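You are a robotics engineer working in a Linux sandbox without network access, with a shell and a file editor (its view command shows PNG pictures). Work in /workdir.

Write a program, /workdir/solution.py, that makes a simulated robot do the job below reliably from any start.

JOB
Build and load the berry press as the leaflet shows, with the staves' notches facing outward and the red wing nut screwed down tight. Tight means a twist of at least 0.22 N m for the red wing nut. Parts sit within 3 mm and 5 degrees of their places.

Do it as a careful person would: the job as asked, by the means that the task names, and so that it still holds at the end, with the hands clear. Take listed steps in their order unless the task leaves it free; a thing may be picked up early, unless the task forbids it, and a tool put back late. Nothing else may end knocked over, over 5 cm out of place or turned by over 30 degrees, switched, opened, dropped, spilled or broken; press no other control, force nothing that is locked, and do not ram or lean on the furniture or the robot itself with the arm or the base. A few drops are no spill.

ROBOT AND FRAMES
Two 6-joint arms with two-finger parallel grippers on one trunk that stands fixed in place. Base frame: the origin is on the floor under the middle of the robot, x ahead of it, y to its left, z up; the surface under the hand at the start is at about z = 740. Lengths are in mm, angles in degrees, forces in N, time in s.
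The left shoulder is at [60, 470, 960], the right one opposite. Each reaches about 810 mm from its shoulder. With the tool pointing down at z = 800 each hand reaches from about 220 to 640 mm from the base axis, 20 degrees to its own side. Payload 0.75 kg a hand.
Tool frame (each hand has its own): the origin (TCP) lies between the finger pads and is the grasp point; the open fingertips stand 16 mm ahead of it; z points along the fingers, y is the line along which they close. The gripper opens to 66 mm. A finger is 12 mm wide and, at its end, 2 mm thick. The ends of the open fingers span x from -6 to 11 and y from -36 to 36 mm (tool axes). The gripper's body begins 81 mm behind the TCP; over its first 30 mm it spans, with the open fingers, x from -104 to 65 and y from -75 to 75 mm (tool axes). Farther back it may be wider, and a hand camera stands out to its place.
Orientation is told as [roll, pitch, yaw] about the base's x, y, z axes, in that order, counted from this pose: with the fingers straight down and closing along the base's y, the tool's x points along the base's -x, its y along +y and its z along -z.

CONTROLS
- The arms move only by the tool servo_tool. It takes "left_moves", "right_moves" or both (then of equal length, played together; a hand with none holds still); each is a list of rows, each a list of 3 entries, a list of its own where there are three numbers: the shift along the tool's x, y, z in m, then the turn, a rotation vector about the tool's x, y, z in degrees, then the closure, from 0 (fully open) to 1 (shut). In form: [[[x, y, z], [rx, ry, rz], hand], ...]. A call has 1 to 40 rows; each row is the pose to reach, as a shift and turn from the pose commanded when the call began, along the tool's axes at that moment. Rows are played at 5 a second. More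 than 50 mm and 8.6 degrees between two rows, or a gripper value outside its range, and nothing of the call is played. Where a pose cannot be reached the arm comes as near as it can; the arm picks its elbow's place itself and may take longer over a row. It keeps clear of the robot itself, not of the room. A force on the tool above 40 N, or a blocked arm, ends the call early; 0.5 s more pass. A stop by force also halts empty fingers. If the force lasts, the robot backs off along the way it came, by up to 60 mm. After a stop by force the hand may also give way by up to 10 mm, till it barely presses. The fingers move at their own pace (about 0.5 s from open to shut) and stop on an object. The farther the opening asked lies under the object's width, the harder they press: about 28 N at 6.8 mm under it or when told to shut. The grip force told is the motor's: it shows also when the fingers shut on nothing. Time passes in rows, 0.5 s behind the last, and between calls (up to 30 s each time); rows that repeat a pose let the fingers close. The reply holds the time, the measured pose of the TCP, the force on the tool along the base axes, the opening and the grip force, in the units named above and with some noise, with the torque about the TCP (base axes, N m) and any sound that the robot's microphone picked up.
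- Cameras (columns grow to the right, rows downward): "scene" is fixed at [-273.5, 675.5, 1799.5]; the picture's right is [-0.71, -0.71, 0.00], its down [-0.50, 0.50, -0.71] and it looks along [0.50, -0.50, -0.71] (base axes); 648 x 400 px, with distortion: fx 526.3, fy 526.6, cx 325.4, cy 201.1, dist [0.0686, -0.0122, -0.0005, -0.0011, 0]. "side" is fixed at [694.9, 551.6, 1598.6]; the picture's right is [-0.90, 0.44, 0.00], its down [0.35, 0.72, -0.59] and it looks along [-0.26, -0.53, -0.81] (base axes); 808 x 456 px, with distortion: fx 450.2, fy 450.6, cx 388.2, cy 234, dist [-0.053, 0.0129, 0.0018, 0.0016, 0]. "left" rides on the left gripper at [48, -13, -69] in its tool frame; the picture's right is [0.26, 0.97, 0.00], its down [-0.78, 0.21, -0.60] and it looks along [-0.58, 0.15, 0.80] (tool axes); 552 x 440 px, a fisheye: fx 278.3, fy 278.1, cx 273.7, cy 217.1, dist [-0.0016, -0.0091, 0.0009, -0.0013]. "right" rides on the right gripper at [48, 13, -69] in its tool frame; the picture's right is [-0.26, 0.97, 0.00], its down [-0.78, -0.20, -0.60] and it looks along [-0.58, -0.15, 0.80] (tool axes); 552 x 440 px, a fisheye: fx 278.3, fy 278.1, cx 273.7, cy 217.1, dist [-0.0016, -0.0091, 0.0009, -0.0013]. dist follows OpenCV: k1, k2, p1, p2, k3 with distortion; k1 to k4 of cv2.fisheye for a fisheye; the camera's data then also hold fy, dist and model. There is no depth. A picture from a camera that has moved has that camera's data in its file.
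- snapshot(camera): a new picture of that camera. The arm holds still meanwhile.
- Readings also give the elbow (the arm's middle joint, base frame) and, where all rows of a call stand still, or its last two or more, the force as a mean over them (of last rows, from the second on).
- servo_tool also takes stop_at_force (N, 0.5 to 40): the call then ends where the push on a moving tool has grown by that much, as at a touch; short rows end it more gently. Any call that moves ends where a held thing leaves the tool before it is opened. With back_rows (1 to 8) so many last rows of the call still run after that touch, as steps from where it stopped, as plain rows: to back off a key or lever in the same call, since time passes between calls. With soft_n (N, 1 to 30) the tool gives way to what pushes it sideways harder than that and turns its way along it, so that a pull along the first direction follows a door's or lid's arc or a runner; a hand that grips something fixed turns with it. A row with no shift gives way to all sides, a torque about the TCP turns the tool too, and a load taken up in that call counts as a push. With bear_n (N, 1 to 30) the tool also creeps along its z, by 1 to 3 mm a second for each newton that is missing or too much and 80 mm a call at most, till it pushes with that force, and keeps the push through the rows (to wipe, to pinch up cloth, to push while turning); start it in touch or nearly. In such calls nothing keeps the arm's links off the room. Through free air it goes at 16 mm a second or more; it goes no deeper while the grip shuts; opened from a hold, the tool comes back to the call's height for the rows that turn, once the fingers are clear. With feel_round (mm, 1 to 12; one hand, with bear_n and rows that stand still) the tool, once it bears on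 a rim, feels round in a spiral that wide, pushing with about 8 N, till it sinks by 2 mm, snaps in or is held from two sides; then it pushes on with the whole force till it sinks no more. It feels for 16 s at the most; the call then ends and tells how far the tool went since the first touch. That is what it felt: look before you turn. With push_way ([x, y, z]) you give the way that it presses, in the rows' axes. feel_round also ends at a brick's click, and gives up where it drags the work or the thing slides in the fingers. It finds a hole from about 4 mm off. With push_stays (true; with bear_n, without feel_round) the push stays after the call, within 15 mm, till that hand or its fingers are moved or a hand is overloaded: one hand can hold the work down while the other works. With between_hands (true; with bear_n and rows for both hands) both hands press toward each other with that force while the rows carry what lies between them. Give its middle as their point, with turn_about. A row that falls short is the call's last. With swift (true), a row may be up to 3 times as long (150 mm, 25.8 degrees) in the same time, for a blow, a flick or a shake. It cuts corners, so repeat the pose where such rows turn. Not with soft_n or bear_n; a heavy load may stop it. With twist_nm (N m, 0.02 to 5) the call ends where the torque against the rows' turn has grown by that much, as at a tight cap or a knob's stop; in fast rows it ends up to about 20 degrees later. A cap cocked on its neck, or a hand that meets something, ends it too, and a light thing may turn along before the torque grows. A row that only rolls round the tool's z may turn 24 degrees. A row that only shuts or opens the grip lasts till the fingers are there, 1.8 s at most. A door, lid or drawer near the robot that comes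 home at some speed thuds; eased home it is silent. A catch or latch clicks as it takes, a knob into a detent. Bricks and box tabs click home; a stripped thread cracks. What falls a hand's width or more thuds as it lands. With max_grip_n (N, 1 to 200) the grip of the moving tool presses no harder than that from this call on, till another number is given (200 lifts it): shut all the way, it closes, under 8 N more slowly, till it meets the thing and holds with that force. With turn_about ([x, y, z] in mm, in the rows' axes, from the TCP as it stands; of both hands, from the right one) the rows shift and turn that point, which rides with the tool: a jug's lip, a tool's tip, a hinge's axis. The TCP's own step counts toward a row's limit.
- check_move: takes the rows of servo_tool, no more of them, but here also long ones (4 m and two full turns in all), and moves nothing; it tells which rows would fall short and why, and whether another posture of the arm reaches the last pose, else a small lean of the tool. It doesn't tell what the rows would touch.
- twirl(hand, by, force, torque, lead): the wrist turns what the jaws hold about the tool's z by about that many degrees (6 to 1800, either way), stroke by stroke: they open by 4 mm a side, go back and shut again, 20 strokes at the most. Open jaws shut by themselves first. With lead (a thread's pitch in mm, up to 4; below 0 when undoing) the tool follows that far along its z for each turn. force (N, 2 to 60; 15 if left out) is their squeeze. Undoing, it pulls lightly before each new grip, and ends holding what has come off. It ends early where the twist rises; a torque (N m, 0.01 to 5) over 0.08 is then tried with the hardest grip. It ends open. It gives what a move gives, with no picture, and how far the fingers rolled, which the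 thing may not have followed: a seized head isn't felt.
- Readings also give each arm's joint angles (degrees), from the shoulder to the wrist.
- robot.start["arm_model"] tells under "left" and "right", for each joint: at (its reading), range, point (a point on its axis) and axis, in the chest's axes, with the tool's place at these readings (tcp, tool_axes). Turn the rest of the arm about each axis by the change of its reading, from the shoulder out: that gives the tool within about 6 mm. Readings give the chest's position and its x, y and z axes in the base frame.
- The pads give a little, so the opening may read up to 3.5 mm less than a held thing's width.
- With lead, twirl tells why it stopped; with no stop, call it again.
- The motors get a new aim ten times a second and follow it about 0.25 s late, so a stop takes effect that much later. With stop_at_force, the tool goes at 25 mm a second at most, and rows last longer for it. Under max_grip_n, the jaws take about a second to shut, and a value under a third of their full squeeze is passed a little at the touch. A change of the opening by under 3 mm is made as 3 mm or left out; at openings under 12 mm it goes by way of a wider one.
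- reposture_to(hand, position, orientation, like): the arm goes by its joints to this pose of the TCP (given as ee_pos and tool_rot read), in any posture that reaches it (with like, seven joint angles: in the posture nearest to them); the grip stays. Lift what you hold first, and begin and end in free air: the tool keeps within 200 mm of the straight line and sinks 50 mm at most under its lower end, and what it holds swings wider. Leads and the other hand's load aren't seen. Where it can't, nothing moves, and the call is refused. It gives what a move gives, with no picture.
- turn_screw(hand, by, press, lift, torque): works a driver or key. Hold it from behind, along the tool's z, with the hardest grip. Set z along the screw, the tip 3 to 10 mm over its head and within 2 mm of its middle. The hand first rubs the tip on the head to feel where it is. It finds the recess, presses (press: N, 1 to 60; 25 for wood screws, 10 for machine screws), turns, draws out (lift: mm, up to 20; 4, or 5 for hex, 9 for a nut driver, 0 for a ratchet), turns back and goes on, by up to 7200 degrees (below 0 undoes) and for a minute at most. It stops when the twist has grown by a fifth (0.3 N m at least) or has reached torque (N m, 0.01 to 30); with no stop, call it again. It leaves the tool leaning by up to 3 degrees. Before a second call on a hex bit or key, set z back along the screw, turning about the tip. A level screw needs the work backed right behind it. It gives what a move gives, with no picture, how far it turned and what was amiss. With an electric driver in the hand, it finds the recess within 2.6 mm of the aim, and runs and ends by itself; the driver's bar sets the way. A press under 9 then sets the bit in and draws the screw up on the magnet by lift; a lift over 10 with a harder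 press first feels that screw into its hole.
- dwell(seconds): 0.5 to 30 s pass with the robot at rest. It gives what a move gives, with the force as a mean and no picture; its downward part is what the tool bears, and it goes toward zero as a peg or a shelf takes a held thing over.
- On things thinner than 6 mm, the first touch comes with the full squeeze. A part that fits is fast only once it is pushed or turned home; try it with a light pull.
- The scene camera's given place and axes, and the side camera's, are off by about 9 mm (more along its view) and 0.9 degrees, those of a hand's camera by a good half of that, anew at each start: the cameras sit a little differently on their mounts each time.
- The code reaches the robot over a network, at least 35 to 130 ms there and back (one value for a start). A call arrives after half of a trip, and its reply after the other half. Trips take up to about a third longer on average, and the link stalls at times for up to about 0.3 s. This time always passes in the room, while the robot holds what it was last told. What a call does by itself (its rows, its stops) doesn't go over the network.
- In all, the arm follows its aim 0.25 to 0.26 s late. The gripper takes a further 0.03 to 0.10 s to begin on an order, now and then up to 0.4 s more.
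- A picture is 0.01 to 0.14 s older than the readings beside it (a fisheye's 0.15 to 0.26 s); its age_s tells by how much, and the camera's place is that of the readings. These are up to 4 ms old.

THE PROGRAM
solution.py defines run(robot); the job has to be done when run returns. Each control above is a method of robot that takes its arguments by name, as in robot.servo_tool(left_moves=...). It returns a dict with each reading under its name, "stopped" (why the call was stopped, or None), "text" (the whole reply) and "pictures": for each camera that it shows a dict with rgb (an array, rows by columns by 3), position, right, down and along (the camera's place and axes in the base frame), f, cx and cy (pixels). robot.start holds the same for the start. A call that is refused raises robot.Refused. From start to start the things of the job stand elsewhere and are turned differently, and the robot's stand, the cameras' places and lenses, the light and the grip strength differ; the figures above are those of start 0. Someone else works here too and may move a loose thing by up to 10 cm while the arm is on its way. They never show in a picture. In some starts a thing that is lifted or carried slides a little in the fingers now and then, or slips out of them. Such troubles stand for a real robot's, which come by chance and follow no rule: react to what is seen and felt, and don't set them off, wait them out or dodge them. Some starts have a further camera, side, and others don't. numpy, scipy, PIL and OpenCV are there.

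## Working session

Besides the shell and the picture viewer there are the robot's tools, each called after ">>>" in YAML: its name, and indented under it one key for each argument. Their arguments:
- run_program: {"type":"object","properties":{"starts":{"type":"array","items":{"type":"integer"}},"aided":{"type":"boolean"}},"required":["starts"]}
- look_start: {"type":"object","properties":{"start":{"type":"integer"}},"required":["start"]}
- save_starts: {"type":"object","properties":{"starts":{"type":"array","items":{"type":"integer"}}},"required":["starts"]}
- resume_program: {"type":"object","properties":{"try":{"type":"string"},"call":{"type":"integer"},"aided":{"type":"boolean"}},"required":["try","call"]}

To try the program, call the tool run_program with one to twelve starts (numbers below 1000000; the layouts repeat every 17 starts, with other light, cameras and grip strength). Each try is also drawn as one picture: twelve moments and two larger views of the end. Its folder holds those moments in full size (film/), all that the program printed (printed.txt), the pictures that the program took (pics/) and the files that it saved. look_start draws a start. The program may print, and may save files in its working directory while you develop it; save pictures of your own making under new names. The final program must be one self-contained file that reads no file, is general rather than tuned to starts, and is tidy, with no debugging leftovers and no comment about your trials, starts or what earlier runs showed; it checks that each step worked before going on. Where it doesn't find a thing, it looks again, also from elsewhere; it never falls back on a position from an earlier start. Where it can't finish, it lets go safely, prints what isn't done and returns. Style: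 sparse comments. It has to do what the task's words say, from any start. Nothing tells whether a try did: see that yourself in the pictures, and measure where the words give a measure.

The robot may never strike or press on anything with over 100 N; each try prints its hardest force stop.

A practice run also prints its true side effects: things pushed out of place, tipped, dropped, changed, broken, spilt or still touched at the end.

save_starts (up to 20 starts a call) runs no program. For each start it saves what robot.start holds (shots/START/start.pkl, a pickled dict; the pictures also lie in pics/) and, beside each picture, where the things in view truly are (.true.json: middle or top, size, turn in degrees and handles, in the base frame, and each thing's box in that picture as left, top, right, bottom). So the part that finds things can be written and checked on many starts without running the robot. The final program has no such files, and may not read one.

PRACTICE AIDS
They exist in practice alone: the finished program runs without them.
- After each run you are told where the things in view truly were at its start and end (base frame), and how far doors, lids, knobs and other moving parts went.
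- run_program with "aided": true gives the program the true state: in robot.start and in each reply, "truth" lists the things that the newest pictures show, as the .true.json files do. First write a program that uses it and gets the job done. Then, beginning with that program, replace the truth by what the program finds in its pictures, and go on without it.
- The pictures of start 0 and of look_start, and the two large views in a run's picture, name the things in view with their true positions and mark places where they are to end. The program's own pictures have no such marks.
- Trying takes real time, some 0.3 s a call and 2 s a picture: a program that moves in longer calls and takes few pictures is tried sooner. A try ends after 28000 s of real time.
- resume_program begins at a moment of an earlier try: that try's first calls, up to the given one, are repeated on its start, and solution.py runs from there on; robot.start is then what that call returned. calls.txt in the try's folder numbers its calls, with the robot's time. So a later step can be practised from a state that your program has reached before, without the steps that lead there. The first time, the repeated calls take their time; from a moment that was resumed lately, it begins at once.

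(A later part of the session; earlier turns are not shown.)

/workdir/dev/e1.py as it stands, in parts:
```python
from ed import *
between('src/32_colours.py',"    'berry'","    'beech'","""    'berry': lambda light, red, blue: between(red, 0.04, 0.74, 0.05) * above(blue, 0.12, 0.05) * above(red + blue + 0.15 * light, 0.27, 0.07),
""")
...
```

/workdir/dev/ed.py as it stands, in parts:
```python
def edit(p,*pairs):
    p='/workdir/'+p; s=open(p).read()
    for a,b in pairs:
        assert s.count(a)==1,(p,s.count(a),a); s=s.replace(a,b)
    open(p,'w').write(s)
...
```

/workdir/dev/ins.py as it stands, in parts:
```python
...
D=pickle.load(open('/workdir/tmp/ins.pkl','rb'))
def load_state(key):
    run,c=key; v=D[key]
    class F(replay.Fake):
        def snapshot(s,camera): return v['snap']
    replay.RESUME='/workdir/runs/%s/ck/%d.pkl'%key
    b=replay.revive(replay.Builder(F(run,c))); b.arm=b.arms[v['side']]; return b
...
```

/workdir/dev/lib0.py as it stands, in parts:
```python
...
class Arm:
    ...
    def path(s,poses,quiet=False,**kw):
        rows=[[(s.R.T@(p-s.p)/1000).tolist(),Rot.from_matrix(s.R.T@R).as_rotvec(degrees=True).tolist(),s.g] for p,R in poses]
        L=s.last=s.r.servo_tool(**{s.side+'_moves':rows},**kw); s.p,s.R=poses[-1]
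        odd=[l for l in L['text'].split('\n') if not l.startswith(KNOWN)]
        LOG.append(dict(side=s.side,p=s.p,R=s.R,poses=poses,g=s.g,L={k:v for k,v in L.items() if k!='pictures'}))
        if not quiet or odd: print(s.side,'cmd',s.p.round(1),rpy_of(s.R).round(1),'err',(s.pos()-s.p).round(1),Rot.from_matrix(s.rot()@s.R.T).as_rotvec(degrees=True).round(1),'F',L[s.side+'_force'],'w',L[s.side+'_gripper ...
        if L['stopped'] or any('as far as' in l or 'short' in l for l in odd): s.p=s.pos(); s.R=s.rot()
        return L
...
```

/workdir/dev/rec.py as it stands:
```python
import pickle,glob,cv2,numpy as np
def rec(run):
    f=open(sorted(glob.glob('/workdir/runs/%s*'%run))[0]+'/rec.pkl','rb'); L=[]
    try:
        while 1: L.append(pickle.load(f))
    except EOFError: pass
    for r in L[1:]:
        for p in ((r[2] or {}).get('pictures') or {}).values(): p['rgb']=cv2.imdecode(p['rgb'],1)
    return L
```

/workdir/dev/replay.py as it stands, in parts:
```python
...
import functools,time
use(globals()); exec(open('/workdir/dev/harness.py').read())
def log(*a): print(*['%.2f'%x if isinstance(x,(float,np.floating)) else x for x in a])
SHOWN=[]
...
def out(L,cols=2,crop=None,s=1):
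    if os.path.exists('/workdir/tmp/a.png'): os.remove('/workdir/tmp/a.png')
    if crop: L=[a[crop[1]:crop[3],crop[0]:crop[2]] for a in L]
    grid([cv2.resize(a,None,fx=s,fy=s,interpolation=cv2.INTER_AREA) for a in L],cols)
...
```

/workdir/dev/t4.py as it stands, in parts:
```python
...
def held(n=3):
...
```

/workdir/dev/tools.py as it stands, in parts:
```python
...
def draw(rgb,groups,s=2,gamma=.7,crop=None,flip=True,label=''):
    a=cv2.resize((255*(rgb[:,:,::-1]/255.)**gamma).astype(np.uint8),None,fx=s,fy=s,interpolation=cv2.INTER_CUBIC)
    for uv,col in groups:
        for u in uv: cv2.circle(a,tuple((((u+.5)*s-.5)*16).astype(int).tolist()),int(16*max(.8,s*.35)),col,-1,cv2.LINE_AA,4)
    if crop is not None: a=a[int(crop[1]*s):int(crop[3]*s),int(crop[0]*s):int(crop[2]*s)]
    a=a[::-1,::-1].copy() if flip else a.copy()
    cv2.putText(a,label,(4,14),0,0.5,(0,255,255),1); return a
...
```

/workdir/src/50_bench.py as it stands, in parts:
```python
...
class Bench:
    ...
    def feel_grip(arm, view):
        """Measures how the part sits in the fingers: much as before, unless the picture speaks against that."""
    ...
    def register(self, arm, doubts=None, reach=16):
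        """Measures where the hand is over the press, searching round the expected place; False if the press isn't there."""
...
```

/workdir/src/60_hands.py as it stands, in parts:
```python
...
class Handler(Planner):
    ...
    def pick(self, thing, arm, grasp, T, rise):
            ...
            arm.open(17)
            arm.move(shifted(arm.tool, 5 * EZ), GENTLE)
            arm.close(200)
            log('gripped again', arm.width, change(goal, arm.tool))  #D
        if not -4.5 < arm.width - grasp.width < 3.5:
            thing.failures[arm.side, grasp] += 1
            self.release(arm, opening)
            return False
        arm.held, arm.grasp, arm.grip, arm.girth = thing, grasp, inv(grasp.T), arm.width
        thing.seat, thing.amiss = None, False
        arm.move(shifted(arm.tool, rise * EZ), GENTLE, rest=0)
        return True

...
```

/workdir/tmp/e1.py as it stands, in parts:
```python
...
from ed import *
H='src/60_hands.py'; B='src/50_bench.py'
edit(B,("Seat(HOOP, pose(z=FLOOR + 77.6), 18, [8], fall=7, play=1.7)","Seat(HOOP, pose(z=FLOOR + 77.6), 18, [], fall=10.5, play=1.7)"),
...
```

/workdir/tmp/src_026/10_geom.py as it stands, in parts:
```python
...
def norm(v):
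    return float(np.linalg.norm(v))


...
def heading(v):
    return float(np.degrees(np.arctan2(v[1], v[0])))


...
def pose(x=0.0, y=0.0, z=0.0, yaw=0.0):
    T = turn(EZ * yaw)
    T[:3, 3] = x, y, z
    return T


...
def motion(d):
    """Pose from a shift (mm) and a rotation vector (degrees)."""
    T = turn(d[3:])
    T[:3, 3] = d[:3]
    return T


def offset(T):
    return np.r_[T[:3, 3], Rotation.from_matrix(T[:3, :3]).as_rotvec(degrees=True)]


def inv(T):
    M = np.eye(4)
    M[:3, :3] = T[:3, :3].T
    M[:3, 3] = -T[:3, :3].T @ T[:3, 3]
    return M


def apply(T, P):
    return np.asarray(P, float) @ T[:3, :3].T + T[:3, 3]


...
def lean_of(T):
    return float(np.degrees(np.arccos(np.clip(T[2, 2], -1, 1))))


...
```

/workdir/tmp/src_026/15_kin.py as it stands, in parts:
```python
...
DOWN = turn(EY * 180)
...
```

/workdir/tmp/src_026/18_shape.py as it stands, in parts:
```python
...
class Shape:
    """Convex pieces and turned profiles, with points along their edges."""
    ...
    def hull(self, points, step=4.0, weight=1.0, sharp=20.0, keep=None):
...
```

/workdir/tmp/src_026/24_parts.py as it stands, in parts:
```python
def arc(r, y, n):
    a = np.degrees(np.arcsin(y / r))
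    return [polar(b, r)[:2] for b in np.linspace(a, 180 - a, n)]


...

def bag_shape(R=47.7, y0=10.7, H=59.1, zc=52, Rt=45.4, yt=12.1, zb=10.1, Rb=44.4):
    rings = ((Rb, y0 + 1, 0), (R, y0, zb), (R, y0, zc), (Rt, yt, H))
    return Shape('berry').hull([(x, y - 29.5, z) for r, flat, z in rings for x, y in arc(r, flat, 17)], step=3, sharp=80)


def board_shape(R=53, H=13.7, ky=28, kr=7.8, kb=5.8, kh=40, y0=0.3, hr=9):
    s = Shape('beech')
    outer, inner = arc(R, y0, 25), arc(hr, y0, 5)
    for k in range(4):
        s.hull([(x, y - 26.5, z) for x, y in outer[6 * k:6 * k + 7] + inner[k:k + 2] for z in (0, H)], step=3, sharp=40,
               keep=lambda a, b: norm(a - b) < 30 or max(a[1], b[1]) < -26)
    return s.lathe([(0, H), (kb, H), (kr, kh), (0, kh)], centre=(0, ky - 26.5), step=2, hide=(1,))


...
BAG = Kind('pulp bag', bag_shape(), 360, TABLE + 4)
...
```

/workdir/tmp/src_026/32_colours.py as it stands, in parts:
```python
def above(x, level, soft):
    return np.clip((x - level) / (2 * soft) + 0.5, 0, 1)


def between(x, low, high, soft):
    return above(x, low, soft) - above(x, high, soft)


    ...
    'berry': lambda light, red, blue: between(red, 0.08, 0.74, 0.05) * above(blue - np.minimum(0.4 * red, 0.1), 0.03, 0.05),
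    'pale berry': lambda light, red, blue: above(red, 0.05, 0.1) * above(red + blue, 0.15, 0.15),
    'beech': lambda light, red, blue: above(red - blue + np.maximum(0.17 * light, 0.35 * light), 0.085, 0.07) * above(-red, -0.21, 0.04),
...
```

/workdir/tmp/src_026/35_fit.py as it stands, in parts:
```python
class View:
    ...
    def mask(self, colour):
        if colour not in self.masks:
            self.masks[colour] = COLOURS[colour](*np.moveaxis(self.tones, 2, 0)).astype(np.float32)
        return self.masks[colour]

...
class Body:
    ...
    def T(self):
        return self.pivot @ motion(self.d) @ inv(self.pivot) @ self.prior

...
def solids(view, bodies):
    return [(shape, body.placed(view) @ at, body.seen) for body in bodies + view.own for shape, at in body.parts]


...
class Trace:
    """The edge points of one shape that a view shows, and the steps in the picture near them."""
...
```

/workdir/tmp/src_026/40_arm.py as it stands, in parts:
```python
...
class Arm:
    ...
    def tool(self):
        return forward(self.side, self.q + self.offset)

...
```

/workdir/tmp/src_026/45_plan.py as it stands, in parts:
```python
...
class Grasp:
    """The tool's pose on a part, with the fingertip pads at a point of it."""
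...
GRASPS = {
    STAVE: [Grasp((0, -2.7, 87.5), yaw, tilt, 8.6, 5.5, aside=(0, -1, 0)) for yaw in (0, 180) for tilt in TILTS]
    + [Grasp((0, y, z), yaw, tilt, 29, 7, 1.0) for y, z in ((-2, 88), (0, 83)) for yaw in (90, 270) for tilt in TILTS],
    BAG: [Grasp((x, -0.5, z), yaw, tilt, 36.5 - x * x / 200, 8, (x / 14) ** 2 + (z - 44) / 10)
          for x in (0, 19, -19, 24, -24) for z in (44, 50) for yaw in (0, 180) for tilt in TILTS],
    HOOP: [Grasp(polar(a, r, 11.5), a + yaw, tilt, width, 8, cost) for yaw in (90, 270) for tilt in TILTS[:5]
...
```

```bash
cd /workdir && W=140 ./lg 027_start57 | awk '/^\[236 /{f=1} /^\[259 /{exit} f' | tail -n +4; cd dev; python3 cl.py 027_start57 243 258 | cut -c1-170; python3 -c "
from replay import *
for i in (102,190,188,210,169): g=GRASPS[BAG][i]; print(i,offset(g.T@g.pads),g.width,g.opening,lean_of(g.T@DOWN))"
```

```text
[236 406] plan pulp bag 1 cost 6.7 69 [74]
[236 406] move left 190 lean 24 [346.1 102.5 790] [348.1 101.6 790] True
[237 408] arrived [-0.2 -1.2 -4.5 0.2 0.2 -0.1]
[238 408] sight pulp bag score 0.65 merit 0.32 [0.1 0.1 0.2 0 -0.2 0.1] [0.6 -0.1 -0.5 0.1 0.2 0.2]
[240 411] settled [0.5 0.4 0.1 0.5 0.4 0.1]
[241 413] settled [-1.5 0.9 -1.9 0.4 0.2 -0.3]
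[242 414] gripped 34.00 33.62 33.40 [1.7 -0.9 1.6 -0.4 -0.3 0.1]
[243 415] settled [-0.3 -0.2 -0.2 0.1 0.2 0.1]
[244 415] grip 0.40 0.62 [-1.7 -0.6 -4.1 -0.5 -1.9 -1]
[244 415] aim 0.69 [-0.1 0.4 -0.8 0.1 0 -0.2]
[244 415] gate [0.1 -1 5.5 1.6 -0.8 1.3]
[248 420] settled [0 0.2 -1.2 0.2 0.4 0]
[249 420] grip 0.53 0.57 [0.9 0 -0.1 0.4 0.3 0.1]
[249 420] aim 0.72 [0.3 -0.3 0.6 0 0 0]
[249 420] gate [-0.4 1.2 -1.8 0 0.9 -0.1]
[252 423] settled [0 -0.3 -2.8 -0.4 0.8 0.1]
[253 423] grip 0.63 0.64 [0.1 0 0 0 0.1 0]
[253 423] aim 0.72 [0 0.2 0.2 0 0 0]
[253 423] gate [0.1 -0.4 -2.9 -0.5 0.7 0.1]
[254 425] sunk to 0.50 [0 -0.3 0.5 -0.5 0.7 0.2] [-0.4 0.7 2.6]
[254 425] settled [0 -0.3 0 -0.5 0.7 0.2]
243 415 l servo 3 rows to 5 4 -18 | -1 -1 -0 | 1.00  -> 336.2 81.2 847.3 | -2 26 -108 F 1 -1 -7 T -0.20 -0.10 -0.07 w 33.8 33.4 
244 snap left
245 417 l servo 3 rows to -5 -2 6 | 1 3 -1 | 1.00  -> 335.3 78.0 852.8 | -1 28 -107 F -6 13 -1 T -0.27 0.03 -0.08 w 33.8 33.0 
246 418 l servo 2 rows to 3 1 -4 | -1 -0 -0 | 1.00  -> 335.3 78.2 852.8 | -1 28 -106 F -2 3 -2 T -0.27 0.01 -0.02 w 33.8 32.8 
247 419 l servo 2 rows to -0 0 0 | -0 -0 0 | 1.00  -> 335.3 78.1 852.9 | -1 28 -106 F -1 2 -2 T -0.25 0.03 -0.04 w 33.8 33.2 
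248 420 l servo 2 rows to 0 -0 -0 | -0 0 0 | 1.00  -> 335.8 78.3 853.2 | -1 28 -106 F -3 4 -2 T -0.21 0.09 0.02 w 33.8 32.8 
249 snap left
250 421 l servo 2 rows to 1 -1 0 | 0 0 0 | 1.00  -> 335.9 78.6 853.4 | -1 28 -107 F -2 3 -3 T -0.28 0.03 -0.03 w 33.8 32.4 
251 422 l servo 2 rows to 0 -0 -0 | 0 0 -0 | 1.00  -> 335.9 78.7 853.5 | -1 28 -107 F -2 3 -2 T -0.29 0.05 -0.04 w 33.8 33.2 
252 423 l servo 2 rows to 0 -0 0 | 0 0 0 | 1.00  -> 335.5 79.3 854.0 | -1 28 -107 F -5 9 -3 T -0.23 -0.04 -0.03 w 33.8 32.9 
253 snap left
254 425 l servo 5 rows to -5 -2 13 | 1 1 0 | 1.00  -> 335.6 79.2 847.6 | -1 28 -107 F -0 1 3 T 0.15 0.15 0.12 w 33.8 32.9 
255 426 l servo 1 rows to 0 0 -6 | -0 -1 0 | 1.00  -> 335.1 78.7 847.0 | -1 28 -107 F -2 2 -2 T -0.18 -0.14 -0.03 w 33.8 33.0 
256 427 l servo 3 rows to 0 0 0 | 0 0 0 | 0.40 {'max_grip_n': 200} -> 335.3 78.4 846.9 | -1 28 -107 F 2 -4 -0 T 0.20 0.05 0.07 w 39.8 0.1 
257 428 l servo 5 rows to -3 -2 -41 | 1 -0 0 | 0.40  -> 328.8 59.8 887.1 | -1 28 -107 F -6 15 -1 T -0.15 -0.13 -0.10 w 39.8 0.0 
258 431 l servo 3 rows to 0 0 0 | 0 0 0 | 0.00 {'max_grip_n': 200} -> 328.4 60.2 887.6 | -1 28 -107 F -5 11 -2 T -0.23 -0.01 -0.07 w 65.9 0.1 
102 [-19.   -0.5  44.    0.    0.  180. ] 34.695 42.695 24.000000000000004
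190 [-24.   -0.5  44.    0.    0.  180. ] 33.62 41.62 24.000000000000004
188 [-24.   -0.5  44.    0.   -0.  180. ] 33.62 41.62 11.999999999999988
210 [-24.   -0.5  50.    0.   -0.  180. ] 33.62 41.62 11.999999999999988
169 [ 24.   -0.5  50.    0.    0.  180. ] 33.62 41.62 24.000000000000004
```

```bash
cd /workdir && cat > tmp/e2.py <<'E'
import sys; sys.path.insert(0,'/workdir/dev')
from ed import *
between('src/24_parts.py',"def bag_shape(","def board_shape","""def bag_shape():
    rings = ((43.7, 13.2, 0), (48.9, 11.1, 17.6), (47.7, 10.7, 53), (45.4, 12.5, 59.1), (38, 19.5, 62))
    return Shape('berry').hull([(x, y - 29.5, z) for r, flat, z in rings for x, y in arc(r, flat, 17)], step=3, sharp=80)


""")
edit('src/32_colours.py',("above(red, 0.05, 0.1) * above(red + blue, 0.15, 0.15),","np.maximum(above(red, 0.05, 0.1) * above(red + blue, 0.15, 0.15),\n                                                      0.7 * above(red, -0.16, 0.06)),"))
edit('src/45_plan.py',("Grasp((x, -0.5, z), yaw","Grasp((x, -0.5 - x * x / 400, z), yaw"))
edit('src/60_hands.py',("""        arm.held, arm.grasp, arm.grip, arm.girth = thing, grasp, inv(grasp.T), arm.width
""","""        off = offset(inv(arm.tool) @ thing.T @ twist @ grasp.T) * [1, 0, 1, 0, 1, 0]
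        arm.held, arm.grasp, arm.grip, arm.girth = thing, grasp, motion(off) @ inv(grasp.T), arm.width
"""))
E
python3 tmp/e2.py && sed -n 15,30p src/24_parts.py && cd dev && cat > t1.py <<'E'
from ins import *
import replay as R
O=[]
for key,v in D.items():
    if v['what']!='gate': continue
    b=load_state(key); arm=b.arm
    if not arm.held or arm.held.kind is not R.BAG: continue
    view=arm.view(); view.masks['berry']=view.mask('pale berry')
    for _ in range(3): b.feel_grip(arm,view)
    b.register(arm,{},6); view,bodies=R.SHOWN[-1]
    T=inv(b.base)@arm.tool; est=apply(T@arm.grip,[0,0,31.])
    x=min([x for x in v['truth'] if 'bag' in x['name']],key=lambda x:norm(apply(inv(v['B']),x['centre'])-est))
    e=(est-apply(inv(v['B']),x['centre']))@pose(yaw=heading(T[:3,2]))[:3,:3]
    tr=R.Trace(view,R.BAG.shape,view.tool@arm.grip,R.solids(view,list(bodies.values())))
    uv=np.clip(tr.uv.mean(0),(130,120),(422,320)); c=(uv[0]-130,uv[1]-120,uv[0]+130,uv[1]+120)
    O.append((abs(e[0]),key[0],draw(view.pic['rgb'],[(tr.uv[tr.rim],(0,255,255))],s=1.5,crop=c,label='%s %d %s t%d/%.0f'%(key[0][-2:],key[1],e.round(1),x['tilt'],lean_of(T@arm.grip)))))
O.sort(key=lambda o:-o[0]); seen=Counter(); L=[]
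for e,r,a in O:
    seen[r]+=1
    if seen[r]<2 and len(L)<6: L.append(a)
out(L,3)
E
python3 t1.py > /dev/null
```

```text
def hoop_shape(Ri=67, Ro=73, H=16, L=91.5, lw=10.2, Rc=68.5, zc=7):
    s = Shape('green').lathe([(Rc, 0), (Ro, 0), (Ro, H), (Ri, H), (Ri, zc)], sharp=50)
    for side in (-1, 1):
        s.box((side * (Ro - 1), side * L), (-lw, lw), (0, H), step=2.5)
    return s


def bag_shape():
    rings = ((43.7, 13.2, 0), (48.9, 11.1, 17.6), (47.7, 10.7, 53), (45.4, 12.5, 59.1), (38, 19.5, 62))
    return Shape('berry').hull([(x, y - 29.5, z) for r, flat, z in rings for x, y in arc(r, flat, 17)], step=3, sharp=80)


def board_shape(R=53, H=13.7, ky=28, kr=7.8, kb=5.8, kh=40, y0=0.3, hr=9):
    s = Shape('beech')
    outer, inner = arc(R, y0, 25), arc(hr, y0, 5)
    for k in range(4):
```

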